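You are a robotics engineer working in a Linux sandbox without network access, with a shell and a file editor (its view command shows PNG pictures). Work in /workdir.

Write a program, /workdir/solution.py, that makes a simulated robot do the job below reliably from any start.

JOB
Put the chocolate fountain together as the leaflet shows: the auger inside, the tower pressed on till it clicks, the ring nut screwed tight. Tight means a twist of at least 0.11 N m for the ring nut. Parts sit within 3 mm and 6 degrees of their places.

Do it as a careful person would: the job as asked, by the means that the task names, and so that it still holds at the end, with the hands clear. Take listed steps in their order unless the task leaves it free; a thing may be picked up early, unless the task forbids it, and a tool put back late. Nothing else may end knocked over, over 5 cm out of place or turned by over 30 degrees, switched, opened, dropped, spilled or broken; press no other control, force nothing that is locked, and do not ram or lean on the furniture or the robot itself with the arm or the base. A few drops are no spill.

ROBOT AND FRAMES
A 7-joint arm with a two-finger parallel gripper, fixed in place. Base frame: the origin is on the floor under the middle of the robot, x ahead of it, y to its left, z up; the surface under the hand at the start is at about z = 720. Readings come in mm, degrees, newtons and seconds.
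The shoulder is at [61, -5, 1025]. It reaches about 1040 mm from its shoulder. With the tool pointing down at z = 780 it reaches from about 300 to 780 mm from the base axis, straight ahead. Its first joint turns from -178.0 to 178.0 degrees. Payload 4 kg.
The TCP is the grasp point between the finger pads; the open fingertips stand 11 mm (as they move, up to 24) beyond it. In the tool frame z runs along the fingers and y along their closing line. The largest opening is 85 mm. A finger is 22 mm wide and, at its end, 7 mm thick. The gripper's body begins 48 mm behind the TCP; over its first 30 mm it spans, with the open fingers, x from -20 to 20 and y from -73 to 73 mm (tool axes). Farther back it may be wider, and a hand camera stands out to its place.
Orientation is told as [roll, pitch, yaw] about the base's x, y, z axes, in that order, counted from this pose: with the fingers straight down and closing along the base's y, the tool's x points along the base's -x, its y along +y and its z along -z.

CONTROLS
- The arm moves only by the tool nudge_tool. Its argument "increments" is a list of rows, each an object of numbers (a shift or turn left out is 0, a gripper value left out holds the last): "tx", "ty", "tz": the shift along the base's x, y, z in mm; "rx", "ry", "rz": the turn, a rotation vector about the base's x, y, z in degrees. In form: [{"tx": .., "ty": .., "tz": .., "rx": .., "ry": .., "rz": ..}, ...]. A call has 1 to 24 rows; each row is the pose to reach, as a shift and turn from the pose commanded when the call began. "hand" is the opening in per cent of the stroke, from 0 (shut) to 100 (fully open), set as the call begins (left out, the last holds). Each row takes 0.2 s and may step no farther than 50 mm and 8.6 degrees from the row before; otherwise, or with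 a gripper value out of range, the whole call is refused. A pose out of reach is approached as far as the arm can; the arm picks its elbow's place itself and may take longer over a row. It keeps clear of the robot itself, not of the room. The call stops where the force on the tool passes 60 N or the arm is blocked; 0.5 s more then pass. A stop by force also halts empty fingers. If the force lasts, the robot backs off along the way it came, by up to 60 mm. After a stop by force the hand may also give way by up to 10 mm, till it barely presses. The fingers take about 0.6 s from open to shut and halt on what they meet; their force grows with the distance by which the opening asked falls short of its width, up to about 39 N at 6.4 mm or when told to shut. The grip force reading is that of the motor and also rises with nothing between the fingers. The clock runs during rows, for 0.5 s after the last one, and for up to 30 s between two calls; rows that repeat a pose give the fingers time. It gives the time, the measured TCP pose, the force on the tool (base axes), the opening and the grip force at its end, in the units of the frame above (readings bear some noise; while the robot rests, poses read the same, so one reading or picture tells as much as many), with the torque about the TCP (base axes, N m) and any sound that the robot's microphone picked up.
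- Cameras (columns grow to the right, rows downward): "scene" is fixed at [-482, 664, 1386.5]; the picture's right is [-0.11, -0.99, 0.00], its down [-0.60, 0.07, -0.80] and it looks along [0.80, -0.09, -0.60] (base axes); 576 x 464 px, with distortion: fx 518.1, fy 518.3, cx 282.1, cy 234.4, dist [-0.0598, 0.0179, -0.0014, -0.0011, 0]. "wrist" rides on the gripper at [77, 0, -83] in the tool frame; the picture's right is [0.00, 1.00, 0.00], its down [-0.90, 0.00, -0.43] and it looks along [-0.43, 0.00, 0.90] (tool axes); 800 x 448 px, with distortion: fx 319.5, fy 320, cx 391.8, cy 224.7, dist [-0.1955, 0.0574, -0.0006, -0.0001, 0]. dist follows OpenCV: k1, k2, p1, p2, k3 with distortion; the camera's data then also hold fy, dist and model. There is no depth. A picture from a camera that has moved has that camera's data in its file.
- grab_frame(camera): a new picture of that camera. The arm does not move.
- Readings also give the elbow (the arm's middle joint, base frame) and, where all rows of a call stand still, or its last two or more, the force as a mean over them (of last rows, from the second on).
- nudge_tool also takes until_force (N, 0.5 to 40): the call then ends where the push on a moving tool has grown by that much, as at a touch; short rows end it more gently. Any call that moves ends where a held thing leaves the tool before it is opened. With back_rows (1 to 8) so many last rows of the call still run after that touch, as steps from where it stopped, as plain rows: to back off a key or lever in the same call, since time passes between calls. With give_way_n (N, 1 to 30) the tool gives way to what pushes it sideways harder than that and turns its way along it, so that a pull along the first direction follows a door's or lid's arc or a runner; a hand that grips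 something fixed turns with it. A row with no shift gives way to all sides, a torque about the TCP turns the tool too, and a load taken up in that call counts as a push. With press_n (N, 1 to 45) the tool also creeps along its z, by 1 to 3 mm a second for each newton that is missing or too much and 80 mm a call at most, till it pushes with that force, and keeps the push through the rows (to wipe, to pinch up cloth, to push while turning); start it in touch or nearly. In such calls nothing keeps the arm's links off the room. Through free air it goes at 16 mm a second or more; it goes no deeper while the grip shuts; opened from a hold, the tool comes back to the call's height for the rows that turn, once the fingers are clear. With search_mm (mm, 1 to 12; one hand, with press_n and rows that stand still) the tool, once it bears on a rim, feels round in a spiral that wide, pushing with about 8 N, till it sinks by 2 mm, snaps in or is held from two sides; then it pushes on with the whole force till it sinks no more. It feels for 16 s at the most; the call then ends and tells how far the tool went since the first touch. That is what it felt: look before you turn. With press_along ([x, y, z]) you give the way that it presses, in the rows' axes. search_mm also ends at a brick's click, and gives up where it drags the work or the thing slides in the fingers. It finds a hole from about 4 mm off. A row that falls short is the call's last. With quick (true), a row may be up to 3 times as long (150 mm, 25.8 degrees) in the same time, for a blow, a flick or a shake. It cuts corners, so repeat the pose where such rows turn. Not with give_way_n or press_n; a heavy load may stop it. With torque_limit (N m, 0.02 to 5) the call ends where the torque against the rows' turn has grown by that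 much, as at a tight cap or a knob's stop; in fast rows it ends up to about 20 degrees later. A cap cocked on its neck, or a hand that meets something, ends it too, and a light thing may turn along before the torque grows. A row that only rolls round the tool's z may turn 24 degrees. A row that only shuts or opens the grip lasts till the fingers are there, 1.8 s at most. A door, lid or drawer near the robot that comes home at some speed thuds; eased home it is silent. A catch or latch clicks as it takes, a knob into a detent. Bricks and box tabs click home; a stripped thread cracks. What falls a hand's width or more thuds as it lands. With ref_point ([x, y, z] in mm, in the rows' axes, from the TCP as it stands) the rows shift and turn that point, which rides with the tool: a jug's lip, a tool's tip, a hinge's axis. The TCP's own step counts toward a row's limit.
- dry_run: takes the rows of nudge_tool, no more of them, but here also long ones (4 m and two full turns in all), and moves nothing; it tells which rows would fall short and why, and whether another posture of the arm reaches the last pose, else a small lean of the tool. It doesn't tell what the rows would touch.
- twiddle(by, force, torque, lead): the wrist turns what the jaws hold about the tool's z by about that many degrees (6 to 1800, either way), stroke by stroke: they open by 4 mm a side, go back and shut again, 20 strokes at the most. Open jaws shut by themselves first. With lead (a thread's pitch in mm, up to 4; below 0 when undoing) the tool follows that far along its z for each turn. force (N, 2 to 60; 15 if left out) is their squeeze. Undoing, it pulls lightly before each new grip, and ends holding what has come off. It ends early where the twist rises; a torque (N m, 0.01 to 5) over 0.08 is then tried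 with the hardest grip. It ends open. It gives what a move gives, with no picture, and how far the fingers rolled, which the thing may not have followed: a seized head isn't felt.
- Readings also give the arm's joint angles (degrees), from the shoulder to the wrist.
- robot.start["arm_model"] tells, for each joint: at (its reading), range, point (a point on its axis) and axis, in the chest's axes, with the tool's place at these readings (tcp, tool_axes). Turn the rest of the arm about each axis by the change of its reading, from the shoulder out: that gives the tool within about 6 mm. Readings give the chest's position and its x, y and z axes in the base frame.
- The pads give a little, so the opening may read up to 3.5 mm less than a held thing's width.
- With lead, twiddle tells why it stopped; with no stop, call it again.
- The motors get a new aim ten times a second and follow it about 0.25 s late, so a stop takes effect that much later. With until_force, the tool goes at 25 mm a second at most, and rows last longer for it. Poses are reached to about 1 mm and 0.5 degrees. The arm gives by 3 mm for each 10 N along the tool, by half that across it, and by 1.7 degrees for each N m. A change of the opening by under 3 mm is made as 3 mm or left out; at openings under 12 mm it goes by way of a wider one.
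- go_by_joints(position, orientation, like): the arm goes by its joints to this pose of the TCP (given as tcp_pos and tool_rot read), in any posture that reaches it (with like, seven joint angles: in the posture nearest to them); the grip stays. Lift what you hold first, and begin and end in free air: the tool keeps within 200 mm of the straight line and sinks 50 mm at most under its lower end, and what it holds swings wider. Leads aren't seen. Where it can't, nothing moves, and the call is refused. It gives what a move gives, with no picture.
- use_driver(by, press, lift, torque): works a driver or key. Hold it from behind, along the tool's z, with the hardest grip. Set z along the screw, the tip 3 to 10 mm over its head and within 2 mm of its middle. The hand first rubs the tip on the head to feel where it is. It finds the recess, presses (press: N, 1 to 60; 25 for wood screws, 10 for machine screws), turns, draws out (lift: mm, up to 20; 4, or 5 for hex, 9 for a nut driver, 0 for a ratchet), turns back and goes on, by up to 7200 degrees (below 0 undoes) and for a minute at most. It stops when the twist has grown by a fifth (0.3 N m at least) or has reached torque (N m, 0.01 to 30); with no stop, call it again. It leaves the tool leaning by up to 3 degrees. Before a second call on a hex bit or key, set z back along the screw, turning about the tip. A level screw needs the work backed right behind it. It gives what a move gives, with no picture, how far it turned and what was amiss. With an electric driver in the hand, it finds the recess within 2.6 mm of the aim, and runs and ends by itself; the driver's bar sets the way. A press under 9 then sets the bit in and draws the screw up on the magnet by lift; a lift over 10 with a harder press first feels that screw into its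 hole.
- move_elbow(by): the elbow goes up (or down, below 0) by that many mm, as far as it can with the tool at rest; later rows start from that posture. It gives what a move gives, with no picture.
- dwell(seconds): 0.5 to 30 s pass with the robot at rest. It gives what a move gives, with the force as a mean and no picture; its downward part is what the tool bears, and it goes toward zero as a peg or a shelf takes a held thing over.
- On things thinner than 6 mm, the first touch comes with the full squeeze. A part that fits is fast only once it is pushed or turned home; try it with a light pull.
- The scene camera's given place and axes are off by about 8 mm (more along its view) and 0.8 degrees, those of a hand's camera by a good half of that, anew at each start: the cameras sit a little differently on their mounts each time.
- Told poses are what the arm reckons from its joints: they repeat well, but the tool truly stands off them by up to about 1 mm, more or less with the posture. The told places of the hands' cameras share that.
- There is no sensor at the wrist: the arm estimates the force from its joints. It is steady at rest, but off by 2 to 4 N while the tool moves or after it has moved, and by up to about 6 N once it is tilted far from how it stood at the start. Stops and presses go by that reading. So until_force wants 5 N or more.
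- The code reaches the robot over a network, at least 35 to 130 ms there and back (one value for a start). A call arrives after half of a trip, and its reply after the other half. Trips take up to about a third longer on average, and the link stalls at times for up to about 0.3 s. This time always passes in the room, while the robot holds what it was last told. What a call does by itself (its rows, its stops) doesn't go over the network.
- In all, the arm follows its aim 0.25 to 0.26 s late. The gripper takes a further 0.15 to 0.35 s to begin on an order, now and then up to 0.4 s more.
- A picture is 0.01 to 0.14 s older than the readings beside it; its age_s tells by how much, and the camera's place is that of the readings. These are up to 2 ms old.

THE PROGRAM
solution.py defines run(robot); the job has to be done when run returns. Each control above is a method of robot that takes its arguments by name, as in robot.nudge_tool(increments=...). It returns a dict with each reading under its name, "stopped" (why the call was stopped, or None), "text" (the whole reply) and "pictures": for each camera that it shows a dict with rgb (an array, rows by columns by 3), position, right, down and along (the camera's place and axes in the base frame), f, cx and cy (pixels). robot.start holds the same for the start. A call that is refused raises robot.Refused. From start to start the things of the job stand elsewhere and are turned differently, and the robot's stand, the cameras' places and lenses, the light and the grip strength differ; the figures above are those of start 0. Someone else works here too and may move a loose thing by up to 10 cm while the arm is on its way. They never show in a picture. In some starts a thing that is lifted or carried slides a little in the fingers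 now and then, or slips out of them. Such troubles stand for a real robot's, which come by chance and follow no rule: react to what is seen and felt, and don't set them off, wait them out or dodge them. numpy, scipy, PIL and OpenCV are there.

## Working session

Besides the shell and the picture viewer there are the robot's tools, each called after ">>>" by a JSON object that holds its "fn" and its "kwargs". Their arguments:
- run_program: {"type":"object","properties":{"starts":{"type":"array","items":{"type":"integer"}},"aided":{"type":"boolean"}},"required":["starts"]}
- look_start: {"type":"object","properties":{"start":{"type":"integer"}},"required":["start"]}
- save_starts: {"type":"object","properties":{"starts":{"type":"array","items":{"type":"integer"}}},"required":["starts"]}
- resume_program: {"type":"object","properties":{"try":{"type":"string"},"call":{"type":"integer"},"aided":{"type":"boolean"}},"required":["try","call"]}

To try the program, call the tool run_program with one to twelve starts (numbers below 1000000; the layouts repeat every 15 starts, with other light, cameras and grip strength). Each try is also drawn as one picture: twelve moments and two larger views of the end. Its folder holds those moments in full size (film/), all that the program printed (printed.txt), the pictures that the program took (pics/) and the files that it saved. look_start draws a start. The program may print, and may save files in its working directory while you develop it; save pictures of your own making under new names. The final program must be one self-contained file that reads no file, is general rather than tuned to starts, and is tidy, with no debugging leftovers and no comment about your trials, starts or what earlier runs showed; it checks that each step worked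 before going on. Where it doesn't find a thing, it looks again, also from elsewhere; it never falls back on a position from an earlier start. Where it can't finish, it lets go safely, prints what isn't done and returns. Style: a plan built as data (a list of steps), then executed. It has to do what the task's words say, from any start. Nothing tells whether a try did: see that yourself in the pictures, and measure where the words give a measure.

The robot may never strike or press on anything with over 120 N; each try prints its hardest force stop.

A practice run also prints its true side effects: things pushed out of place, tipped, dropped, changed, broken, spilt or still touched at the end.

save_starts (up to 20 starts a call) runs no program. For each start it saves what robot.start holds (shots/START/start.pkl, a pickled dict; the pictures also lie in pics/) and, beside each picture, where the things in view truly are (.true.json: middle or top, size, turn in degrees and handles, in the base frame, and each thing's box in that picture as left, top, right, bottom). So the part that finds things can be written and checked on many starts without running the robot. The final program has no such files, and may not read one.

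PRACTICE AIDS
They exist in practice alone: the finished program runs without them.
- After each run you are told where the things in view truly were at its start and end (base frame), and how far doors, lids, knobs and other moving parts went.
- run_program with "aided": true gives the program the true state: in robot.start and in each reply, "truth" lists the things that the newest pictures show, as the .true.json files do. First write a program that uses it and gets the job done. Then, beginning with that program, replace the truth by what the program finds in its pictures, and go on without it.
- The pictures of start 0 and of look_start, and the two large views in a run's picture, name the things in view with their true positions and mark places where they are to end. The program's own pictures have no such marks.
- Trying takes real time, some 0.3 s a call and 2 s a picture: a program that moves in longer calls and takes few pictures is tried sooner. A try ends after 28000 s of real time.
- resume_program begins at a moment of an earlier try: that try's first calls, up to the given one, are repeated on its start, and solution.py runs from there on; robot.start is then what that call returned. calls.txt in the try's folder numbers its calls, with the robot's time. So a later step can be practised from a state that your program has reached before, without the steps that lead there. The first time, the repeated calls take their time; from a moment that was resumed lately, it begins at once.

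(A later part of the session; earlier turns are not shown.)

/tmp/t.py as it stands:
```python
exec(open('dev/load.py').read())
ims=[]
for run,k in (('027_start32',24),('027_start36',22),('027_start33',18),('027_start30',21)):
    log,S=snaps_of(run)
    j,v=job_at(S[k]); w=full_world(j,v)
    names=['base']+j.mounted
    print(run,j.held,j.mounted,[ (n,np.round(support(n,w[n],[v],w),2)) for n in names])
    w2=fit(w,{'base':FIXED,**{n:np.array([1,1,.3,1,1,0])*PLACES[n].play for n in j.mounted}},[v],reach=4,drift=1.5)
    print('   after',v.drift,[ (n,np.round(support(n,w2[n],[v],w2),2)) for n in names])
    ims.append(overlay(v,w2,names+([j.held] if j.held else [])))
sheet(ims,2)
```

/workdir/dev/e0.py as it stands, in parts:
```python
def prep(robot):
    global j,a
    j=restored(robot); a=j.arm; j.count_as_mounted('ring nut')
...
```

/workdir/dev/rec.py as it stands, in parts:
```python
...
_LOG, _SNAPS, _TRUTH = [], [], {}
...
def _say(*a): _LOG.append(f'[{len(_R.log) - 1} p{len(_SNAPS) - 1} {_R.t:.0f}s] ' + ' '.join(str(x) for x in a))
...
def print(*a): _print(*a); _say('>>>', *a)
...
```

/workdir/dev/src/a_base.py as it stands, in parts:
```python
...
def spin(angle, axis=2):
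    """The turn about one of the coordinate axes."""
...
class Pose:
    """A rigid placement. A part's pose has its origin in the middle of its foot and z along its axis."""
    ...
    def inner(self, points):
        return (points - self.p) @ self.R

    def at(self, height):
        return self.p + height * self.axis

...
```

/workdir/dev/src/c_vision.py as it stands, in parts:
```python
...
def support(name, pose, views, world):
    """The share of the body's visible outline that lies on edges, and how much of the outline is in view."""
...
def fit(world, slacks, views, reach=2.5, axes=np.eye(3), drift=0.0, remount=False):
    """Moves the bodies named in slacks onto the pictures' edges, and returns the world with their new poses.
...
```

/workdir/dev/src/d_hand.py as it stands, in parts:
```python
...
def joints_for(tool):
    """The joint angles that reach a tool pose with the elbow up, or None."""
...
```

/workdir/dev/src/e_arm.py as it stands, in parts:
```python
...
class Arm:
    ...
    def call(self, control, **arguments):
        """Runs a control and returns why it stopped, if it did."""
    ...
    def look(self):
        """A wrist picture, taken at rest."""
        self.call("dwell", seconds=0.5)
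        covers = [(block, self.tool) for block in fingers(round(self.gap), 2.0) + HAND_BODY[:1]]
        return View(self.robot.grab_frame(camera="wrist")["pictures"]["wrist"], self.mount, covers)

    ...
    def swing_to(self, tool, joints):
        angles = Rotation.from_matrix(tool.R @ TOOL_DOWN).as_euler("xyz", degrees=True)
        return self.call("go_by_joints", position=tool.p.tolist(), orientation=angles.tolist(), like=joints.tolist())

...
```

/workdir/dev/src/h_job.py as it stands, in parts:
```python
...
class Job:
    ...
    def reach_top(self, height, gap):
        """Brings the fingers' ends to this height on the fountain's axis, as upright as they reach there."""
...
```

View /tmp/m.png

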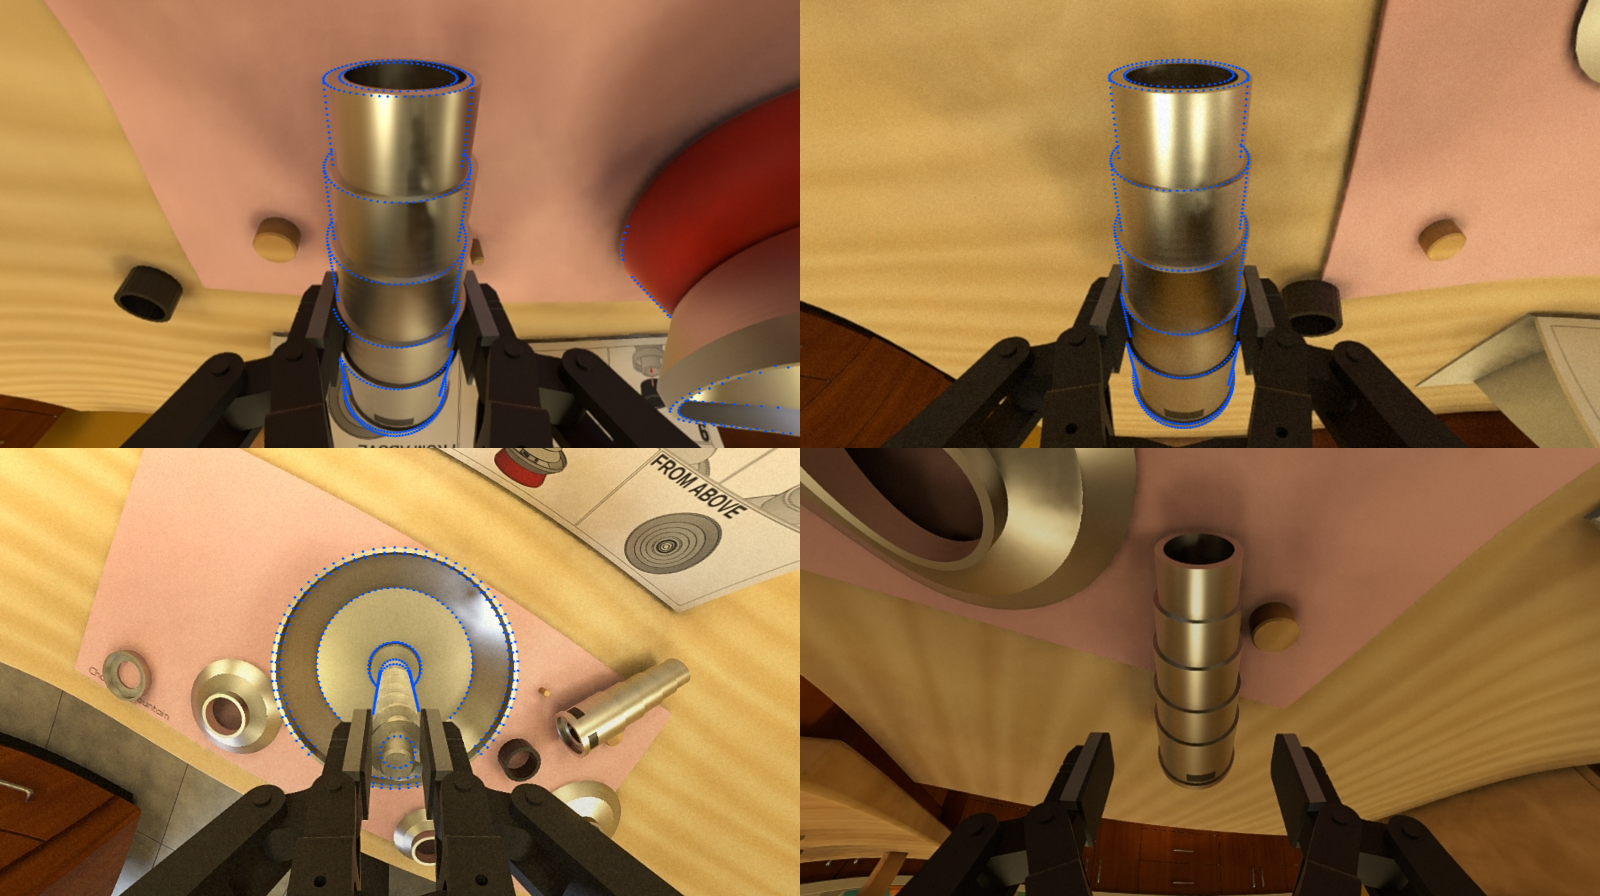

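```bash
cd /workdir; cat dev/rec.py; sed -n 110,180p dev/src/f_find.py
```

```text
# ---- practice recorder
import pickle as _pickle, traceback as _tb, time as _time
np.set_printoptions(suppress=True, precision=1, linewidth=200)
_LOG, _SNAPS, _TRUTH = [], [], {}
_NAMES = {'fountain base': 'base', 'fountain bowl': 'bowl', 'fountain tower': 'tower', 'chocolate fountain kit board': 'board', 'chocolate fountain leaflet': 'leaflet'}
def _say(*a): _LOG.append(f'[{len(_R.log) - 1} p{len(_SNAPS) - 1} {_R.t:.0f}s] ' + ' '.join(str(x) for x in a))
def _lean(rep): return {k: rep[k] for k in rep.keys() if k not in ('pictures', 'arm_model')}
class _Rec:
    def __init__(s, robot):
        s._r = robot; s.start = robot.start; s.Refused = robot.Refused; s.log = [('start', {}, _lean(robot.start))]; s.t = 0
    def __getattr__(s, name):
        def f(**kw):
            try: rep = getattr(s._r, name)(**kw)
            except s.Refused as e:
                s.log.append((name, kw, str(e))); _say('REFUSED', name, e); raise
            s.log.append((name, kw, _lean(rep))); s.t = rep.get('time', s.t)
            if name == 'grab_frame':
                _TRUTH.clear(); _TRUTH.update({_NAMES.get(t['name'], t['name']): t for t in rep.get('truth') or []})
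                j = _JOB[0]; P = lambda p: (p.p, p.R)
                _SNAPS.append(dict(i=len(s.log) - 1, cam=kw['camera'], world={n: P(p) for n, p in j.world.items()}, held=j.held, mounted=list(j.mounted),
                                   grip=j.grip and (P(j.grip.tool), j.grip.width, j.grip.opening, j.grip.cost), mount=P(j.arm.mount), tool=P(j.arm.tool), gap=j.arm.gap, joints=j.arm.joints, truth=dict(_TRUTH)))
            if rep.get('heard') or rep.get('stopped') or name == 'twiddle':
                _say(name, 'heard', rep.get('heard'), '|', (rep.get('stopped') or '').replace('the force on the tool changed by as much as was asked', 'TOUCH').split('; the commanded')[0][:110], rep.get('tcp_pos'), rep.get('ft_force'), rep.get('finger_gap'), rep.get('fingers rolled', ''))
            return rep
        return f
_JOB = []
def _wrap(name, after=None, before=None):
    f = getattr(Job, name)
    def g(self, *a, **k):
        b = before(self, *a) if before else None
        r = f(self, *a, **k)
        if after: after(self, r, b, *a)
        return r
    setattr(Job, name, g)
def _d(a, b): return f'{a.p - b.p} {angle_between(a.axis, b.axis):.1f}deg'
def _err(n, p): return f"ERR {p.outer(SHAPES[n].middle) - _TRUTH[n]['centre']} tilt {p.tilt:.0f}/{_TRUTH[n]['tilt']}" if n in _TRUTH and p else ''
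_wrap('__init__', before=lambda s, r: _JOB.insert(0, s))
_wrap('take', before=lambda s, n, h: _say('TAKE', n, 'cost %.0f' % h.cost, 'lean %.0f' % angle_between(h.tool.axis, -UP), 'open', h.grip.opening, joints_for(h.tool).round()), after=lambda s, r, b, n, h: _say('  gap', s.grip.width))
_wrap('look_closely', before=lambda s, n: s.world[n], after=lambda s, r, b, n: _say('  close look', _d(s.world[n], b), _err(n, s.world[n])))
def _mg(s, r, b, v):
    t = s.arm.tool.shifted(v.drift); p = t @ s.grip.tool.inverse()
    _say('  grip', _d(s.grip.tool.inverse(), b.inverse()), 'sup %.2f' % support(s.held, p, [v], s.world)[0], 'at', p.p - s.world['base'].p, 'tilt %.1f' % p.tilt, _err(s.held, p))
_wrap('measure_grip', before=lambda s, v: s.grip.tool, after=_mg)
def _at(s): p = s.arm.tool @ s.grip.tool.inverse(); return p.p - s.world['base'].p
_low = Job.lower
def _lower(s, a, e, o, *m, **k):
    b = _at(s) - o; r = _low(s, a, e, o, *m, **k); _say('  lower', b, '->', _at(s) - o, 'F', s.arm.force); return r
Job.lower = _lower
_wrap('find_on_fountain', after=lambda s, r, b, n, v: _say('  SEAT', n, r and (_d(r, s.on_axis(PLACES[n].seat)), '%.2f' % support(n, r, [v], s.world)[0]), _err(n, r), _err('base', s.world['base'])))
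_wrap('put_down', before=lambda s, t: _say('PUT DOWN', s.held, t.p))
_wrap('find_missing', before=lambda s: [n for n in PLACES if n not in s.world], after=lambda s, r, b: b and _say('SEARCHED', {n: n in s.world and (s.world[n].outer(SHAPES[n].middle).round().tolist(), round(s.world[n].tilt)) for n in b}))
_run = run; _print = print
def print(*a): _print(*a); _say('>>>', *a)
def run(robot):
    global _R
    _R = _Rec(robot); t0 = _time.process_time()
    try: _run(_R)
    except Exception: print(_tb.format_exc())
    finally:
        _say('CPU %.0f s' % (_time.process_time() - t0))
        open('log.txt', 'w').write('\n'.join(_LOG) + '\n')
        _pickle.dump((_R.log, _SNAPS), open('snaps.pkl', 'wb'))
    clutter *= world["board"].inner(points)[:, 0].reshape(clutter.shape) > -160
    worth = seen.mean(2) ** 2 / [np.linalg.norm(view.camera.p - tiles, axis=1) for view in views]
    return [(tiles[i], [wiped[k] for k in np.argsort(worth[:, i])[-3:]])
            for i in np.argsort(-np.sort(clutter)[:, -4:].mean(1))]


def leanings(name, pose, count=2):
    """The pose, and the part leant a little to all sides about its middle."""
    middle, step = pose.outer(SHAPES[name].middle), np.degrees(2.2 / SHAPES[name].reach)
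    return [pose.turned(turn(pose.R @ lean), middle) for lean in square(count, 1) * step]


def refined(name, guess, views, world):
    """The guess fitted to the pictures, and how sure it is that the part is there."""
    views = sorted(views, key=lambda view: -view.trace(SHAPES[name], guess, bodies_of(world, [name]), 5)[2]
                   / np.linalg.norm(view.camera.p - guess.p))
    shifts = grid(steps_within(6, 1), steps_within(6, 1), (-2.5, 0, 2.5))
    guess = best_of(name, leanings(name, guess), shifts, views[:3], world)
    pose = fit({**world, name: guess}, {name: LOOSE}, views)[name]
    share, in_view = support(name, pose, views, world)
    return pose, share * min(in_view / 0.5, 1)


def located(name, pose, view, world, slack, reach, leans=2):
    """The part's pose near the given one in a single picture, and the share of its outline that is found there.

    Where the given pose doesn't fit well, the part is sought within reach of it. Without slack along z, it
    keeps its height.
    """
    def fitted(start):
        found = fit({**world, name: start}, {name: slack}, [view], reach=3.5, axes=axes)[name]
        return found, support(name, found, [view], world)[0]

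    axes = pose.R if pose.tilt < 45 else np.eye(3)
    best, best_share = fitted(pose)
    if best_share < CLEAR:
        sight = pose.outer(SHAPES[name].middle) - view.camera.p
        step = 3 * np.linalg.norm(sight) / view.focal[0]
        depths = steps_within(reach, step * np.linalg.norm(sight) / SHAPES[name].reach) if slack[2] else [0]
        shifts = grid(steps_within(reach, step), steps_within(reach, step), depths)
        shifts = shifts @ (swing(UP, sight) if slack[2] else axes).T
        poses, soft = leanings(name, pose, leans), view.softened(1.5)
        scores = np.array([scan(name, start, shifts, [soft], world) for start in poses])
        for which in np.argsort(-scores.max(1))[:3]:
            found, share = fitted(poses[which].shifted(shifts[scores[which].argmax()]))
            if share > best_share + 0.04:
                best, best_share = found, share
    return best, best_share


def find_part(name, views, world):
    """The part's pose anywhere on the table, or None."""
    tiles, spots = cluttered_tiles(views, world), square(30, 2.5) @ world["board"].R.T
    best, best_score = None, 0.7
    for group in rests(name):
        guesses, scores = [], []
        for (tile, near_views), rest in product(tiles[:max(900 // len(group), 16)], group):
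            shifts = grounded(tile + spots, world) - tile
            matches = scan(name, rest.shifted(tile), shifts, near_views, {})
            guesses.append(rest.shifted(tile + shifts[matches.argmax()]))
            scores.append(matches.max())
        for index in peaks(scores, np.array([guess.p for guess in guesses]), 15, 6):
            if scores[index] < 0.6 * max(scores):
                break
            pose, share = refined(name, guesses[index], views, world)
            if share > FOUND and share + scores[index] > best_score:
                best, best_score = pose, share + scores[index]
        if best:
            return best
    return None
```

```bash
cd /workdir; export OMP_NUM_THREADS=1 OPENBLAS_NUM_THREADS=1; sed -i "s/(('027_start32',24),('027_start36',22),('027_start33',18),('027_start30',21))/(('027_start32',25),('027_start36',23),('027_start33',19),('027_start30',23))/" /tmp/t.py; python3 /tmp/t.py; grep -A12 "TAKE auger" runs/027_start33/log.txt | cut -c1-200 | head -20;  grep  "SEAT" runs/027_start*/log.txt | grep auger| cut -c1-200
```

```text
027_start32 tower ['bowl', 'auger'] [('base', array([0., 0.])), ('bowl', array([0., 0.])), ('auger', array([0.16, 0.29]))]
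   after [-0.16  0.09  0.01] [('base', array([0., 0.])), ('bowl', array([0., 0.])), ('auger', array([0.16, 0.29]))]
027_start36 tower ['bowl', 'auger'] [('base', array([0., 0.])), ('bowl', array([0., 0.])), ('auger', array([0.07, 0.35]))]
   after [-0.6  -0.28  0.23] [('base', array([0., 0.])), ('bowl', array([0., 0.])), ('auger', array([0.09, 0.33]))]
027_start33 None ['bowl'] [('base', array([0.8 , 0.29])), ('bowl', array([0.8 , 0.89]))]
   after [-0.17 -0.15 -0.04] [('base', array([0.85, 0.29])), ('bowl', array([0.88, 0.89]))]
027_start30 tower ['bowl', 'auger'] [('base', array([0.59, 0.22])), ('bowl', array([0., 0.])), ('auger', array([0.19, 0.26]))]
   after [-0.31 -0.72  0.13] [('base', array([0.76, 0.23])), ('bowl', array([0., 0.])), ('auger', array([0.26, 0.27]))]
[61 p14 135s] TAKE auger cost 4 lean 12 open 37 [58. 54.  0. 58. -0. 56.  2.]
[65 p15 143s]   close look [-0.4  0.2  0. ] 1.1deg ERR [1.5 1.8 0.1] tilt 1/0
[76 p16 157s]   grip [0.2 0.8 0. ] 0.9deg sup 0.65 at [138.1 -76.2  34.9] tilt 0.3 ERR [1.1 1.  0.3] tilt 0/0
[76 p16 157s]   gap 20.5
[81 p17 162s]   grip [-0.3 -0.4 -0.1] 2.0deg sup 0.63 at [-0.6 -1.2 99.5] tilt 2.2 ERR [0.8 3.2 0.2] tilt 2/0
[88 p17 170s]   lower [  0.1   0.2 100.3] -> [ 0.1  0.3 81.8] F [ 1.1 -0.6  3.2]
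[90 p18 171s]   grip [-0.4 -0.2 -0.1] 0.1deg sup 0.65 at [-0.2  0.5 82.4] tilt 0.3 ERR [0.8 3.2 0.1] tilt 0/2
[91 p18 175s] nudge_tool heard None | stopped in row 17: TOUCH [286.2, 667.0, 911.7] [0.1, -0.3, 2.5] 20.5 
[91 p18 175s]   lower [-0.2  0.5 82.4] -> [ 0.3  1.7 59.9] F [ 0.1 -0.3  2.5]
[95 p19 180s]   SEAT auger ('[ 0.5 -4.7  0.5] 7.6deg', '0.79') ERR [1.7 5.5 0.7] tilt 8/0 ERR [0.2 2.2 0.7] tilt 0/0
[95 p19 180s] >>> stand the auger on the shaft: the auger does not sit right
[124 p28 237s] SEARCHED {'auger': False}
[124 p28 237s] >>> stand the auger on the shaft: the auger is not to be seen
runs/027_start30/log.txt:[99 p19 178s]   SEAT auger ('[ 0.5 -0.3  0. ] 0.4deg', '0.72') ERR [-0.5  0.4  0.6] tilt 0/0 ERR [-1.1  0.2  0.6] tilt 0/0
runs/027_start32/log.txt:[116 p21 210s]   SEAT auger ('[-0.1 -0.1  0. ] 0.4deg', '0.59') ERR [0.8 1.  0.6] tilt 0/0 ERR [1.  1.5 0.6] tilt 0/0
runs/027_start33/log.txt:[95 p19 180s]   SEAT auger ('[ 0.5 -4.7  0.5] 7.6deg', '0.79') ERR [1.7 5.5 0.7] tilt 8/0 ERR [0.2 2.2 0.7] tilt 0/0
runs/027_start34/log.txt:[93 p19 174s]   SEAT auger ('[0.5 0.7 0. ] 0.4deg', '0.61') ERR [ 1.3 -0.8  0.5] tilt 0/0 ERR [ 0.6 -1.1  0.5] tilt 0/0
runs/027_start35/log.txt:[106 p20 184s]   SEAT auger ('[-0.3  0.1  0. ] 0.1deg', '0.71') ERR [0.9 2.1 0.8] tilt 0/0 ERR [1.3 2.  0.8] tilt 0/0
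runs/027_start36/log.txt:[90 p19 169s]   SEAT auger ('[0.8 1.2 0. ] 0.8deg', '0.45') ERR [1.6 1.2 0.3] tilt 1/0 ERR [0.9 1.8 0.3] tilt 0/0
```

View /tmp/m.png

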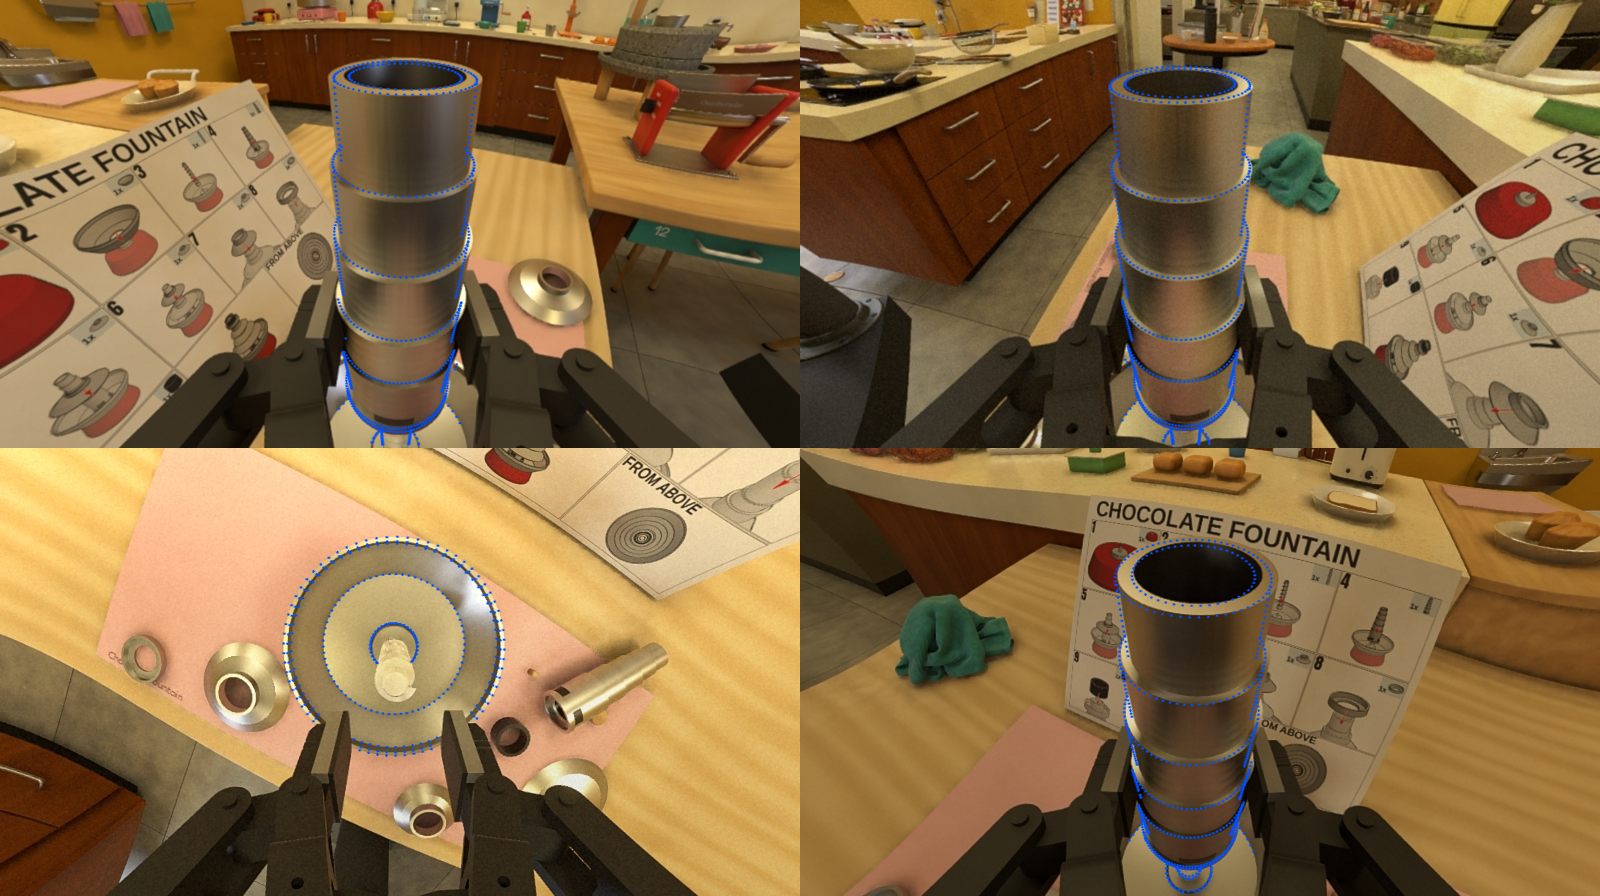

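```bash
cd /workdir; cat dev/calls.py; python3 dev/calls.py 027_start35 352-400 | cut -c1-230
```

```text
import sys,pickle,glob,numpy as np
log,S=pickle.load(open(sorted(glob.glob(f'/workdir/runs/*{sys.argv[1]}*'))[-1]+'/snaps.pkl','rb'))
for a in sys.argv[2:]:
  lo,hi=map(int,a.split('-'))
  for i in range(lo,hi+1):
    n,kw,r=log[i]
    if n in('grab_frame','dwell') or isinstance(r,str): continue
    k={a:(round(b,1) if isinstance(b,float) else b) for a,b in kw.items() if a not in('increments','like','position','orientation','press_along')}
    inc=kw.get('increments'); inc=inc and (len(inc),[round(inc[-1].get(c,0),1) for c in('tx','ty','tz')])
    print(i,n[:5],inc or '',k or '',r['tcp_pos'],'F',r['ft_force'],r['finger_gap'],r['grip_force'],r.get('heard') or '',(r['stopped'] or '').replace('the force on the tool changed by as much as was asked', 'TOUCH')[:45])
  print()
354 nudge (10, [0.4, -0.3, -37.9]) {'until_force': 10} [576.0, 171.9, 945.1] F [-1.4, 0.3, -1.1] 50.1 0.1  
355 go_by   [575.3, 172.1, 945.4] F [-1.7, 0.5, -0.9] 50.1 0.0  
356 twidd  {'by': 90, 'force': 2.5, 'torque': 0.2, 'lead': 2.0} [576.7, 169.9, 944.9] F [-1.3, -0.4, 0.7] 58.8 0.1  
357 go_by   [575.4, 171.8, 945.6] F [-0.2, -0.4, -3.1] 58.8 0.2  
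358 twidd  {'by': 90, 'force': 2.5, 'torque': 0.2, 'lead': 2.0} [575.6, 171.9, 944.7] F [-0.2, 0.5, -0.6] 58.8 0.1  
359 go_by   [575.8, 172.1, 945.1] F [-2.1, 0.5, -1.2] 58.8 0.1  
360 twidd  {'by': 90, 'force': 2.5, 'torque': 0.2, 'lead': 2.0} [576.3, 170.2, 944.8] F [-2.3, -0.2, -1.8] 39.6 34.3 pop it has come off its thread and is still held
361 nudge (4, [0, 0, 0]) {'hand': 61.2} [576.2, 170.6, 944.8] F [-1.9, -0.3, -1.5] 52.8 0.1 snap 
362 go_by   [574.9, 172.1, 944.6] F [-1.9, -0.3, -1.9] 52.8 0.0  
363 twidd  {'by': 90, 'force': 2.5, 'torque': 0.2, 'lead': 2.0} [575.9, 171.0, 945.0] F [-1.9, -0.6, -1.4] 58.8 0.1  
364 go_by   [575.5, 171.7, 944.9] F [-1.1, -1.1, -2.5] 58.8 0.3  
365 twidd  {'by': 90, 'force': 2.5, 'torque': 0.2, 'lead': 2.0} [575.0, 171.7, 945.0] F [-1.3, -0.4, -2.6] 58.8 0.1 pop 
366 nudge (8, [-0.0, 0.1, 30.0])  [574.4, 171.7, 975.1] F [0.0, -0.8, -1.5] 58.8 0.1  
369 nudge (4, [0, 0, 0]) {'hand': 83.3} [574.4, 171.8, 974.6] F [0.0, -0.8, -1.6] 70.9 0.0  
370 nudge (10, [-0.0, 0.2, 45.0]) {'until_force': 15} [574.6, 172.1, 1020.2] F [-1.1, 0.5, -1.9] 70.9 0.0  
371 nudge (4, [0, 0, 0]) {'hand': 53.5} [574.6, 172.0, 1020.2] F [-1.1, 0.5, -1.9] 45.6 0.1  
372 go_by   [574.7, 172.4, 983.3] F [-1.3, -0.1, -1.4] 45.6 0.0  
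375 nudge (10, [0.3, -0.2, -38.0]) {'until_force': 10} [575.0, 171.8, 944.3] F [-0.8, -0.3, -1.3] 45.6 0.2  
376 go_by   [574.5, 172.5, 946.5] F [-2.2, -1.1, -0.8] 45.6 0.2  
377 nudge (9, [0.4, -0.2, -12.1]) {'until_force': 5} [575.3, 171.7, 939.4] F [-1.5, -0.9, -0.9] 45.6 0.0  stopped in row 9: TOUCH; the commanded pose n
378 nudge (6, [0, 0, 0]) {'press_n': 12} [575.5, 171.7, 939.0] F [-3.2, -2.6, 12.1] 46.4 2.0  
379 nudge (6, [0, 0, 0]) {'press_n': 22} [575.8, 171.8, 939.6] F [-5.8, -3.3, 22.0] 44.5 8.8 snap 
380 nudge (4, [0.0, 0.0, 6.6])  [575.5, 172.0, 939.7] F [-3.1, -1.3, 13.2] 43.2 5.3  
381 nudge (2, [0.0, 0.0, 4.0])  [575.2, 172.5, 940.0] F [-1.5, -0.8, 7.3] 42.8 2.9  
382 nudge (2, [0.0, 0.0, 2.2])  [575.2, 172.5, 940.1] F [-1.7, -0.1, 4.2] 42.4 2.6  
383 nudge (8, [-0.3, -0.2, 30.3])  [574.8, 172.1, 947.0] F [-1.7, -0.4, -2.6] 46.0 0.1  stopped in row 3: the held thing left the too
384 nudge (6, [0.1, 0.2, 23.4])  [575.0, 172.5, 971.0] F [-1.0, -0.2, -2.9] 46.0 0.0  
385 nudge (4, [0, 0, 0]) {'hand': 58.8} [575.0, 172.5, 971.0] F [-1.0, -0.2, -2.9] 50.1 0.0  
386 go_by   [574.9, 170.3, 1011.9] F [-1.6, -0.6, -3.0] 50.1 0.0  
387 go_by   [574.9, 172.4, 982.1] F [-1.0, 0.1, -2.9] 50.1 0.1  
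390 nudge (10, [0.7, 0.3, -37.7]) {'until_force': 10} [575.5, 172.9, 944.8] F [-1.0, -0.2, 0.3] 50.1 0.1  
391 go_by   [575.4, 173.0, 944.8] F [-1.0, -0.2, 0.5] 50.1 0.1  
392 twidd  {'by': 90, 'force': 2.5, 'torque': 0.2, 'lead': 2.0} [576.2, 171.6, 944.5] F [-2.0, -1.4, -1.4] 39.6 34.3 pop it has come off its thread and is still held
393 nudge (4, [0, 0, 0]) {'hand': 61.2} [576.4, 171.8, 944.6] F [-1.4, -0.6, -1.6] 52.8 0.0  
394 nudge (8, [-0.1, 0.1, 30.0])  [576.5, 171.3, 975.4] F [0.1, -0.4, -3.1] 52.8 0.0  
397 nudge (4, [0, 0, 0]) {'hand': 76.2} [576.4, 171.6, 974.6] F [0.1, -0.4, -3.1] 64.7 0.1  
398 nudge (9, [-0.0, 0.2, 45.0]) {'until_force': 15} [576.4, 172.1, 1019.6] F [-0.6, -0.8, -2.3] 64.7 0.1  
399 nudge (4, [0, 0, 0]) {'hand': 53.5} [576.4, 172.1, 1019.8] F [-0.5, -0.7, -2.6] 45.6 0.1  
400 go_by   [574.4, 172.5, 983.3] F [-0.7, -1.0, -2.4] 45.6 0.0  
```

```bash
cd /workdir; python3 - <<'E'
import pickle
log,S=pickle.load(open('runs/027_start35/snaps.pkl','rb'))
for i,(n,k,r) in enumerate(log):
    if n=='twiddle': print(i,k); print(r['text']); break
E
cat dev/e0.py; cat dev/mkexp.py; ls dev runs | head -120 | tr '\n' ' '
```

```text
356 {'by': 90, 'force': 2.5, 'torque': 0.2, 'lead': 2.0}
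time: 572.4
tcp_pos: [576.7, 169.9, 944.9]
tool_rot: [-0.2, 0.0, 153.7]
ft_force: [-1.3, -0.4, 0.7]
mean force: [-1.27, -0.51, 0.69]
torque: [0.18, -0.36, -0.05]
finger_gap: 58.8
grip_force: 0.1
joint angles: [26.8, 36.5, 15.8, 74.6, -10.0, 70.1, -36.8]
elbow: [287.0, 108.1, 1362.1]
chest position: [0.1, 0.1, 1024.8]
chest axes: [[1.0, 0.0, 0.0], [0.0, 1.0, 0.0], [0.0, 0.0, 1.0]]
fingers rolled: 90.0
strokes: 2
def prep(robot):
    global j,a
    j=restored(robot); a=j.arm; j.count_as_mounted('ring nut')
def show(t):
    r=_R.log[-1][2]; _say(t,a.tool.p,'F',np.array(r.get('mean force',r['ft_force'])).round(1).tolist(),'Tz',r['torque'][2],'gap',a.gap,r['grip_force'],'CLICKED' if a.tower_clicked else 'popped')
def byj(tool,like):
    return a.call('go_by_joints',position=tool.p.tolist(),orientation=Rotation.from_matrix(tool.R@TOOL_DOWN).as_euler('xyz',degrees=True).tolist(),like=list(map(float,like)))
def step(d,n=2,**k): return a.call('nudge_tool',increments=[dict(tx=float(d[0]),ty=float(d[1]),tz=float(d[2]))]*n,**k)
def yaws():
    a.look(); _say('TRUTH',{n:(t['centre'],t['yaw'],t['tilt']) for n,t in _TRUTH.items() if n in('tower','ring nut','base')})
def recover(tool):
    a.set_gap(50); show('opened')
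    if a.tower_clicked: return
    up=tool.shifted(18*UP); a.glide(up,pace=5); a.set_gap(28); byj(up,joints_for(up)); show('over')
    a.glide(up.shifted(-14*UP),pace=1.5,until_force=5); show('touch')
    for f in (10,16,22,28):
        if a.tower_clicked: break
        a.call("nudge_tool", increments=[{}] * 5, press_n=f, press_along=[0, 0, -1]); show(f'press {f}')
    byj(up,joints_for(up)); show('lifted'); a.set_gap(50)
# usage: mkexp.py RUN PICINDEX EXPFILE  -> solution.py that restores the job's state as at that picture; prints the call to resume from
import sys,pickle,glob,base64
exec(open('/workdir/dev/load.py').read())
log,S=snaps_of(sys.argv[1]); s=dict(S[int(sys.argv[2])]); s.pop('truth')
src=''.join(open(f).read() for f in sorted(glob.glob('/workdir/dev/src/*.py')))
L=lambda x: [L(y) for y in x] if isinstance(x,(tuple,list)) else x.tolist() if hasattr(x,'tolist') else {k:L(v) for k,v in x.items()} if isinstance(x,dict) else x
src+=f'''
_S={L(s)!r}
def restored(robot):
    j=Job(robot); j.arm.mount=Pose(*_S['mount']); j.world={{n:Pose(*p) for n,p in _S['world'].items()}}; j.held=_S['held']; j.mounted=list(_S['mounted'])
    j.grip=_S['grip'] and Grip(Pose(*_S['grip'][0]),*_S['grip'][1:]); j.arm.tower_clicked='tower' in j.mounted
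    return j
'''+open(sys.argv[3]).read()+open('/workdir/dev/rec.py').read()
open('/workdir/solution.py','w').write(src); compile(src,'x','exec'); print('resume',run_dir(sys.argv[1]),'call',s['i']-1)
dev: ba.py calls.py dump.py e0.py ed.py kin_test.py lib0.py lib1.py load.py mk.sh mkexp.py mont.py ov.py rec.py rz.py src sum.sh t_find.py t_grip.py t_plan.py t_rand.py t_rz.py tw.py worlds  runs: 002_start1 003_start5 004_start1 005_start1 006_start1 007_start1 008_start1 009_start1 010_start1 011_start1 012_start15 012_start16 012_start17 012_start18 012_start19 012_start20 012_start21 012_start22 013_start23 013_start24 013_start25 013_start26 013_start27 013_start28 013_start29 014_start15 015_start16 016_start16 017_start16 018_start16 019_start16 020_start15 020_start17 020_start18 020_start19 021_start15 022_start15 023_start15 024_start15 025_start15 026_start15 027_start30 027_start32 027_start33 027_start34 027_start35 027_start36 
```

```bash
cd /workdir; cat > dev/tws.py <<'E'
import sys,pickle,glob,numpy as np
np.set_printoptions(suppress=True,precision=1,linewidth=200)
log,S=pickle.load(open(sorted(glob.glob(f'/workdir/runs/*{sys.argv[1]}*'))[-1]+'/snaps.pkl','rb'))
for i,(n,k,r) in enumerate(log):
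    if n=='twiddle' and not isinstance(r,str):
        p=log[i-1][2]
        print(i,k['by'],k['force'],'dp',np.array(r['tcp_pos'])-p['tcp_pos'],'J0',np.array(p['joint angles'])[[0,2,4,6]],'dJ',np.array(r['joint angles'])-p['joint angles'],'n',r['strokes'],'%.0fs'%(r['time']-p['time']),r.get('heard') or '',(r['stopped'] or '')[:30])
E
python3 dev/tws.py 027_start35; echo; python3 dev/tws.py 027_start30; echo;  python3 dev/tws.py 018_start16
```

```text
356 90 2.5 dp [ 1.4 -2.2 -0.5] J0 [18.2 -0.2  0.1 45.1] dJ [  8.6   0.3  16.    0.4 -10.1   0.5 -81.9] n 2 7s  
358 90 2.5 dp [ 0.2  0.1 -0.9] J0 [18.3  0.   0.  45.1] dJ [  8.7   0.5  15.6   0.   -9.6   1.1 -82.7] n 2 8s  
360 90 2.5 dp [ 0.5 -1.9 -0.3] J0 [18.5  0.3 -0.2 45.3] dJ [ 11.2   0.7  20.8   0.8 -13.2   0.9 -80.1] n 2 6s pop it has come off its thread and
363 90 2.5 dp [ 1.  -1.1  0.4] J0 [17.9 -0.8  0.6 44.5] dJ [  8.8   0.3  16.    0.1 -10.    0.8 -82.4] n 2 8s  
365 90 2.5 dp [-0.5  0.   0.1] J0 [18.2 -0.3  0.5 44.7] dJ [  8.7   0.1  15.6   0.6  -9.8   0.5 -82.5] n 2 8s pop 
392 90 2.5 dp [ 0.8 -1.4 -0.3] J0 [18.1 -0.6  0.4 44.8] dJ [  7.7   0.1  14.    0.4  -8.6   0.5 -53.4] n 1 5s pop it has come off its thread and
432 90 2.5 dp [ 0.2 -0.5 -0.4] J0 [18.5  0.2  0.  45. ] dJ [  8.8   0.4  15.7   0.3  -9.8   0.8 -82.5] n 2 8s pop 
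473 90 2.5 dp [ 1.1 -1.7 -1. ] J0 [18.3 -0.1  0.2 45. ] dJ [  8.5   0.5  15.7   0.3  -9.9   0.7 -82.6] n 2 7s  
475 90 2.5 dp [ 0.6 -0.4 -0.3] J0 [18.1 -0.5  0.4 44.8] dJ [  8.9   0.4  16.1   0.3 -10.    0.6 -82.5] n 2 8s pop 
516 90 2.5 dp [ 1.3 -1.1  0.1] J0 [18.2 -0.3  0.3 44.9] dJ [  8.4   0.4  15.5   0.2  -9.8   0.8 -82.6] n 2 8s pop 
542 90 2.5 dp [ 1.1 -2.2 -0.6] J0 [18.5  0.4 -0.4 45.6] dJ [  8.5   0.4  15.4   0.2  -9.5   0.7 -82.9] n 2 8s pop 

354 90 2.5 dp [ 0.   0.8 -0.2] J0 [67.5 -0.4  0.5 44.9] dJ [  1.5   0.7   9.3  -1.4  -8.3   1.3 -88. ] n 2 6s pop it has come off its thread and
357 90 2.5 dp [-0.1 -0.3 -0.2] J0 [67.1 -1.6  1.3 44.7] dJ [  1.7   0.    9.5  -0.1  -8.2   0.5 -88.1] n 2 8s  
359 90 2.5 dp [ 0.1  0.1 -0.4] J0 [67.  -2.6  2.2 44.4] dJ [  1.6   0.1   9.3  -0.4  -8.2   0.5 -88. ] n 2 8s  
361 90 2.5 dp [-0.4  0.  -0.3] J0 [66.7 -3.6  3.  44.4] dJ [  1.8  -0.3   9.7   0.3  -8.3   0.  -87.9] n 2 8s  
363 90 2.5 dp [-0.3  0.1 -0.6] J0 [67.4 -0.9  1.  44.6] dJ [  1.6  -0.1   9.1   0.2  -8.1   0.1 -87.7] n 2 8s  
365 90 2.5 dp [-0.2 -0.3 -0.3] J0 [67.1 -2.1  2.  44.8] dJ [  1.7  -0.4   9.2   0.6  -8.2  -0.1 -88.3] n 2 6s pop it has come off its thread and
407 90 2.5 dp [-0.5  0.2 -0.3] J0 [67.4  0.  -0.1 45.5] dJ [  1.8   0.1   9.6  -0.1  -8.3   0.5 -88.7] n 2 7s  
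409 90 2.5 dp [-0.7  0.  -0.3] J0 [67.2 -1.2  1.  45. ] dJ [  1.6  -0.5   9.2   1.1  -8.2  -0.5 -88.3] n 2 8s  
411 90 2.5 dp [-0.6  0.2  0. ] J0 [67.  -2.5  2.3 44.7] dJ [  1.7   0.3   9.5  -0.9  -8.4   1.  -88.2] n 2 8s  
413 90 2.5 dp [ 0.   0.1 -0.3] J0 [66.9 -3.3  2.9 44.5] dJ [  1.6   0.    9.3  -0.3  -8.3   0.4 -88. ] n 2 8s  
415 90 2.5 dp [-0.3  0.1 -0.3] J0 [66.7 -4.1  3.6 44. ] dJ [  1.7  -0.1   9.5   0.   -8.4   0.3 -87.9] n 2 8s  
417 90 2.5 dp [-0.7 -0.1 -0.3] J0 [67.2 -1.4  1.2 45. ] dJ [  1.6  -0.2   9.2   0.4  -8.2   0.1 -88.3] n 2 8s  
419 90 2.5 dp [ 0.1 -0.6  0.3] J0 [67.1 -2.6  2.4 44.2] dJ [ 0.1  0.   0.6  0.  -0.4  0.2 -9.1] n 2 14s  the twist at the wrist rose to

7 180 3 dp [-0.8 -1.3 -0.2] J0 [20.4 -1.7  1.2 39.4] dJ [  13.7    1.5   32.5    1.1  -23.5    2.5 -166.4] n 2 9s  
11 180 3 dp [-0.9 -0.8 -0.5] J0 [20.8 -0.9  0.8 39.5] dJ [  13.5    1.5   31.9    1.5  -23.3    2.1 -166.5] n 2 10s  
15 180 3 dp [-0.9 -1.7 -1.2] J0 [20.4 -1.7  1.3 39.4] dJ [  12.8    1.3   30.     1.   -21.7    2.2 -130.1] n 2 7s pop it has come off its thread and
20 180 3 dp [-1.8 -0.9 -0.3] J0 [20.7 -1.1  0.9 39.6] dJ [  13.7    1.3   31.9    1.7  -23.     2.  -166.6] n 2 9s  
24 180 3 dp [-1.6  0.  -0.4] J0 [20.7 -1.1  1.  39.5] dJ [  13.8    1.4   32.1    1.6  -23.3    2.1 -166.6] n 2 10s  
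28 180 3 dp [-1.1 -0.1 -0.8] J0 [20.7 -1.   0.9 39.6] dJ [  13.6    1.7   32.1    1.   -23.6    2.6 -166.3] n 2 10s  
32 180 3 dp [-0.5 -0.4 -0.5] J0 [20.7 -0.9  0.7 39.5] dJ [  8.4  -0.1  19.2   1.4 -14.2   0.  -89.2] n 3 17s  the twist at the wrist rose to
```

```bash
cd /workdir; cat dev/src/d_hand.py; grep -n "ring nut\|p5[6-9]" runs/027_start35/log.txt | head -20 | cut -c1-200
```

```text
# ---------------------------------------------------------------- the robot's shape and joints

SHOULDER = np.array([60.0, 0.0, 1024.9])
UPPER_ARM, FOREARM, HAND_LENGTH, ELBOW_OFFSET = 420.8, 314.3, 309.5, 12.3
JOINT_LOW = np.array([-170, -120, -170, 6, -170, -113, -171])
JOINT_HIGH = np.array([170, 120, 170, 141, 170, 113, 171])
TOOL_DOWN = np.diag([-1.0, 1.0, -1.0])
LENS = Pose([77, 0, -83], spin(-25.5, 1))
OPEN = 85.0


def fingertip(gap):
    """How far the fingertips stand beyond the TCP."""
    return 11 + 0.93 * (np.sqrt(57.15 ** 2 - (gap / 2 - 4.9) ** 2) - 43.04)


@lru_cache(None)
def fingers(gap, margin=0.0):
    """The two pads and then their links, in the tool frame."""
    tip, inner = fingertip(gap), gap / 2

    def slice_of(side, half_width, y0, y1, z):
        return face(-half_width - margin, half_width + margin, side * (y0 - margin / 2), side * (y1 + margin), z)

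    pieces = [((11, inner, inner + 7, tip + margin), (11, inner, inner + 7, tip - 38), 3.5),
              ((8, inner + 7, inner + 12, tip - 9), (9, inner + 7, inner + 16, tip - 38), 5),
              ((12, inner + 1, inner + 17, tip - 38), (14, inner + 1, inner + 32, tip - 50), 7),
              ((19.5, inner + 1, inner + 13, tip - 42), (19.5, 6, 25, -78), 7),
              ((14, inner + 12, inner + 32, tip - 50), (14, 30, 56 + 0.2 * gap, -92), 10)]
    return [Block(slice_of(side, *near), slice_of(side, *far), spacing=spacing)
            for near, far, spacing in pieces for side in (-1, 1)]


HAND_BODY = [Block(face(-20, 20, -36, 36, -62), face(-34, 34, -43, 43, -92), spacing=9),
             Block(face(-38, 38, -40, 40, -92), face(-44, 44, -44, 44, -140), spacing=14),
             Block(LENS.outer(np.array(face(-22, 22, -22, 22, 2))), LENS.outer(np.array(face(-22, 22, -22, 22, -32))),
                   spacing=7),
             Block(face(-64, 100, -15, 15, -100), face(-64, 100, -15, 15, -135), spacing=14),
             Block(face(-46, 90, -48, 48, -135), face(-46, 90, -48, 48, -178), spacing=20),
             Block(face(-46, 46, -46, 46, -178), face(-48, 48, -55, 55, -355), spacing=28)]


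@lru_cache(None)
def hand_points(gap):
    return np.vstack([block.skin for block in fingers(gap) + HAND_BODY])


def joints_for(tool):
    """The joint angles that reach a tool pose with the elbow up, or None."""
    wrist = tool.at(-HAND_LENGTH) - SHOULDER
    cosine = (wrist @ wrist - UPPER_ARM ** 2 - FOREARM ** 2) / (2 * UPPER_ARM * FOREARM)
    if abs(cosine) > 1:
        return None
    elbow, heading = np.degrees(np.arccos(cosine)), bearing(wrist)
    lift = bearing([wrist[2], np.hypot(*wrist[:2])]) - bearing([UPPER_ARM + FOREARM * cosine,
                                                                FOREARM * np.sqrt(1 - cosine ** 2)])
    rest = (spin(heading) @ spin(lift + elbow, 1)).T @ tool.R @ spin(180)
    roll = bearing(rest[:, 2])
    roll = wrapped(roll + 180) if abs(roll) > 125 else roll
    rest = spin(-roll) @ rest
    bend = bearing([rest[2, 2], rest[0, 2]])
    joints = np.array([heading, lift, 0, elbow, -roll, bend, -bearing((spin(-bend, 1) @ rest)[:, 0])])
    return joints if ((JOINT_LOW <= joints) & (joints <= JOINT_HIGH)).all() else None


def tool_at(joints):
    upper = spin(joints[0]) @ spin(joints[1], 1)
    fore = upper @ spin(-joints[2]) @ spin(joints[3], 1)
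    hand = fore @ spin(-joints[4]) @ spin(joints[5], 1) @ spin(180 - joints[6])
    return Pose(SHOULDER + upper @ [0, -ELBOW_OFFSET, UPPER_ARM] + fore @ [0, ELBOW_OFFSET, FOREARM]
                + HAND_LENGTH * hand[:, 2], hand)


def hand_turn(heading, lean):
    """The tool's axes with its camera toward heading and its fingers leaning that way from straight down."""
    return spin(heading) @ spin(-lean, 1) @ spin(180, 0)


def distance_of(points, world, without=(), cap=40.0):
    """The least distance between the points and the world's bodies."""
    least = cap
    for shape, pose in bodies_of(world, without):
        offsets = points - pose.outer(shape.middle)
        near = np.einsum("pd,pd->p", offsets, offsets) < (shape.reach + max(least, 0)) ** 2
        if near.any():
            least = min(least, float(shape.distance(pose.inner(points[near])).min()))
    return least


def clearance(tool, gap, world, load=None, without=()):
    """The room left round the hand and its load, which is a part's name and its pose in the tool frame."""
    points = hand_points(round(gap))
    if load:
        points = np.vstack([points, load[1].outer(SHAPES[load[0]].skin)])
    points = tool.outer(points)
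    column = np.hypot(*(points[points[:, 2] < SHOULDER[2]] - SHOULDER)[:, :2].T).min(initial=999) - 110
    return min(distance_of(points, world, without), points[:, 2].min() - TABLE_Z, column)


def raised(tool, rise):
    """The tool that much higher, and drawn in as far as the arm's reach asks; or None."""
    inward = unit((SHOULDER - tool.p) * [1, 1, 0])
    for pull in range(0, int(1.5 * rise) + 1, 10):
        lifted = tool.shifted(rise * UP + pull * inward)
        if joints_for(lifted) is not None:
            return lifted
    return None


def route(joints, goal, gap, world, load=None):
    """Joint postures that lead to the goal clear of everything, by way of raised ones where needed; or None."""
    def room(posture):
        return clearance(tool_at(posture), gap, world, load)

    def free(a, b, margin):
        count = int(np.abs(b - a).max() / 3 + np.linalg.norm(tool_at(a).p - tool_at(b).p) / 15) + 2
        return all(room(a + (b - a) * share) > margin for share in np.linspace(0, 1, count))

    def ways_up(posture):
        tool, margin, ways = tool_at(posture), min(room(posture) - 3, 10), {0: []}
        for rise, back in product((40, 80, 130, 190, 260), (0, 50, 100)):
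            stops = [tool.shifted(-back * tool.axis)] if back else []
            stops.append(raised((stops or [tool])[0], rise))
            way = [joints_for(stop) if stop else None for stop in stops]
            if rise not in ways and all(b is not None and free(a, b, margin) for a, b in zip([posture] + way, way)):
                ways[rise] = way
        return ways

    end = joints_for(goal)
    if end is None:
        return None
    if free(joints, end, 25):
        return [end]
    ups, downs = ways_up(joints), ways_up(end)
    for margin, (up, down) in product((25, 15, 8), sorted(product(ups, downs), key=sum)):
        if free((ups[up] or [joints])[-1], (downs[down] or [end])[-1], margin):
            return ups[up] + downs[down][::-1] + [end]
    return None


def viewpoints(target, distance, heading, lean=12):
    """Tool poses in reach that have the target in the free part of the wrist picture, the wished-for one first."""
    sight = LENS.p + distance * spin(-12.5, 1)[:, 2]
    choices = product((0, 20, -20, 45, -45, 80, -80, 120, -120), (0, 8, -8, 16, 25), (0, 10, 20, 30))
    for aside, forward, outward in sorted(choices, key=lambda c: abs(c[0]) / 3 + abs(c[1]) + c[2]):
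        axes = turn(outward * unit(np.cross(target - SHOULDER, UP))) @ hand_turn(heading + aside, lean + forward)
        tool = Pose(target - axes @ sight, axes)
        if joints_for(tool) is not None:
            yield tool
72:[318 p53 513s] TAKE ring nut cost 20 lean 8 open 56 [-3. 46.  0. 99.  1. 28.  2.]
76:[338 p56 541s]   grip [ 0.6 -0.1 -0.1] 0.1deg sup 0.73 at [  0.5   0.7 218. ] tilt 0.2 ERR [-0.2  1.7  0.5] tilt 0/0
77:[340 p56 544s]   lower [ -0.3   0.1 218.1] -> [  0.3  -0.2 204.3] F [ 0.1 -0.2 -1.4]
78:[342 p57 545s]   grip [0.  0.4 0. ] 0.5deg sup 0.71 at [  0.3  -0.3 204.7] tilt 0.7 ERR [-0.4  1.8  0.2] tilt 1/0
79:[344 p57 549s]   lower [ -0.    0.4 204.9] -> [ -0.1  -0.6 191.1] F [ 0.1 -0.9 -3.6]
80:[348 p58 554s]   SEAT ring nut ('[-0.4 -0.6 -0.1] 0.3deg', '0.73') ERR [-0.1  1.7  1.1] tilt 0/0 ERR [0.3 2.2 1.2] tilt 0/0
81:[356 p59 572s] twiddle heard None |  [576.7, 169.9, 944.9] [-1.3, -0.4, 0.7] 58.8 90.0
82:[358 p59 585s] twiddle heard None |  [575.6, 171.9, 944.7] [-0.2, 0.5, -0.6] 58.8 90.0
83:[360 p59 596s] twiddle heard pop | it has come off its thread and is still held [576.3, 170.2, 944.8] [-2.3, -0.2, -1.8] 39.6 90.0
84:[361 p59 598s] nudge_tool heard snap |  [576.2, 170.6, 944.8] [-1.9, -0.3, -1.5] 52.8 
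85:[363 p59 611s] twiddle heard None |  [575.9, 171.0, 945.0] [-1.9, -0.6, -1.4] 58.8 90.0
86:[365 p59 623s] twiddle heard pop |  [575.0, 171.7, 945.0] [-1.3, -0.4, -2.6] 58.8 90.0
87:[368 p60 626s]   SEAT ring nut ('[-0.1 -0.3 -1.9] 0.2deg', '0.82') ERR [-0.7  1.9  0.6] tilt 0/0 ERR [-0.5  2.3  0.6] tilt 0/0
88:[368 p60 626s] >>> screw the ring nut tight: the tower has come loose
93:[396 p63 675s]   SEAT ring nut ('[ 0.  -0.5 -2.4] 0.3deg', '0.80') ERR [-0.7  1.   1.4] tilt 0/0 ERR [-0.6  2.4  0.7] tilt 0/0
94:[396 p63 675s] >>> screw the ring nut tight: the tower has come loose
98:[410 p64 699s] >>> screw the ring nut tight: the tower does not click
103:[435 p67 741s]   SEAT ring nut ('[ 0.1 -0.5 -2.7] 0.3deg', '0.82') ERR [-0.4  1.1  1.2] tilt 0/0 ERR [-0.4  2.5  0.9] tilt 0/0
104:[435 p67 741s] >>> screw the ring nut tight: the tower has come loose
108:[451 p68 769s] >>> screw the ring nut tight: the tower does not click
```

```bash
cd /workdir; export OMP_NUM_THREADS=1 OPENBLAS_NUM_THREADS=1; cat > dev/e1.py <<'E'
np.set_printoptions(suppress=True, precision=2, linewidth=200)
def nut_in_tool():
    v=a.look(); n='ring nut'
    p=fit(j.world,{n:(2,2,1.5,0,0,0)},[v],reach=3)[n]; j.world[n]=p
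    t=_TRUTH.get(n,{})
    return a.tool.inner(p.at(15)), p.at(15)-a.tool.p, round(support(n,p,[v],j.world)[0],2), t.get('centre'), t.get('yaw')
def roll(by,pos=None):
    jt=a.joints.copy(); jt[6]-=by
    return a.swing_to(Pose(a.tool.p if pos is None else pos, a.tool.R@spin(by)),jt)
E
cat dev/e0.py dev/e1.py > /tmp/x.py; cat >> /tmp/x.py <<'E'
def run(robot):
    prep(robot)
    np.set_printoptions(precision=2)
    tool=j.reach_top(197,56)
    _say('goal',tool.p,joints_for(tool))
    _say(a.tool.p,a.joints,*nut_in_tool())
    for by in (-60,60,60,60,-60,-60):
        t=_R.t; roll(by); _say(by,'%.1fs'%(_R.t-t),a.tool.p,a.joints,*nut_in_tool())
    p=a.tool.p.copy()
    for by in (60,60,-60,-60):
        roll(by,p); _say('fix',by,a.tool.p,a.joints,*nut_in_tool())
    for by in (24,24,-24,-24):
        w=by*a.tool.axis; a.call('nudge_tool',increments=[dict(rx=w[0],ry=w[1],rz=w[2])]); _say('nudge',by,a.tool.p,a.joints)
E
python3 dev/mkexp.py 027_start35 58 /tmp/x.py
```

```text
resume /workdir/runs/027_start35 call 347
```

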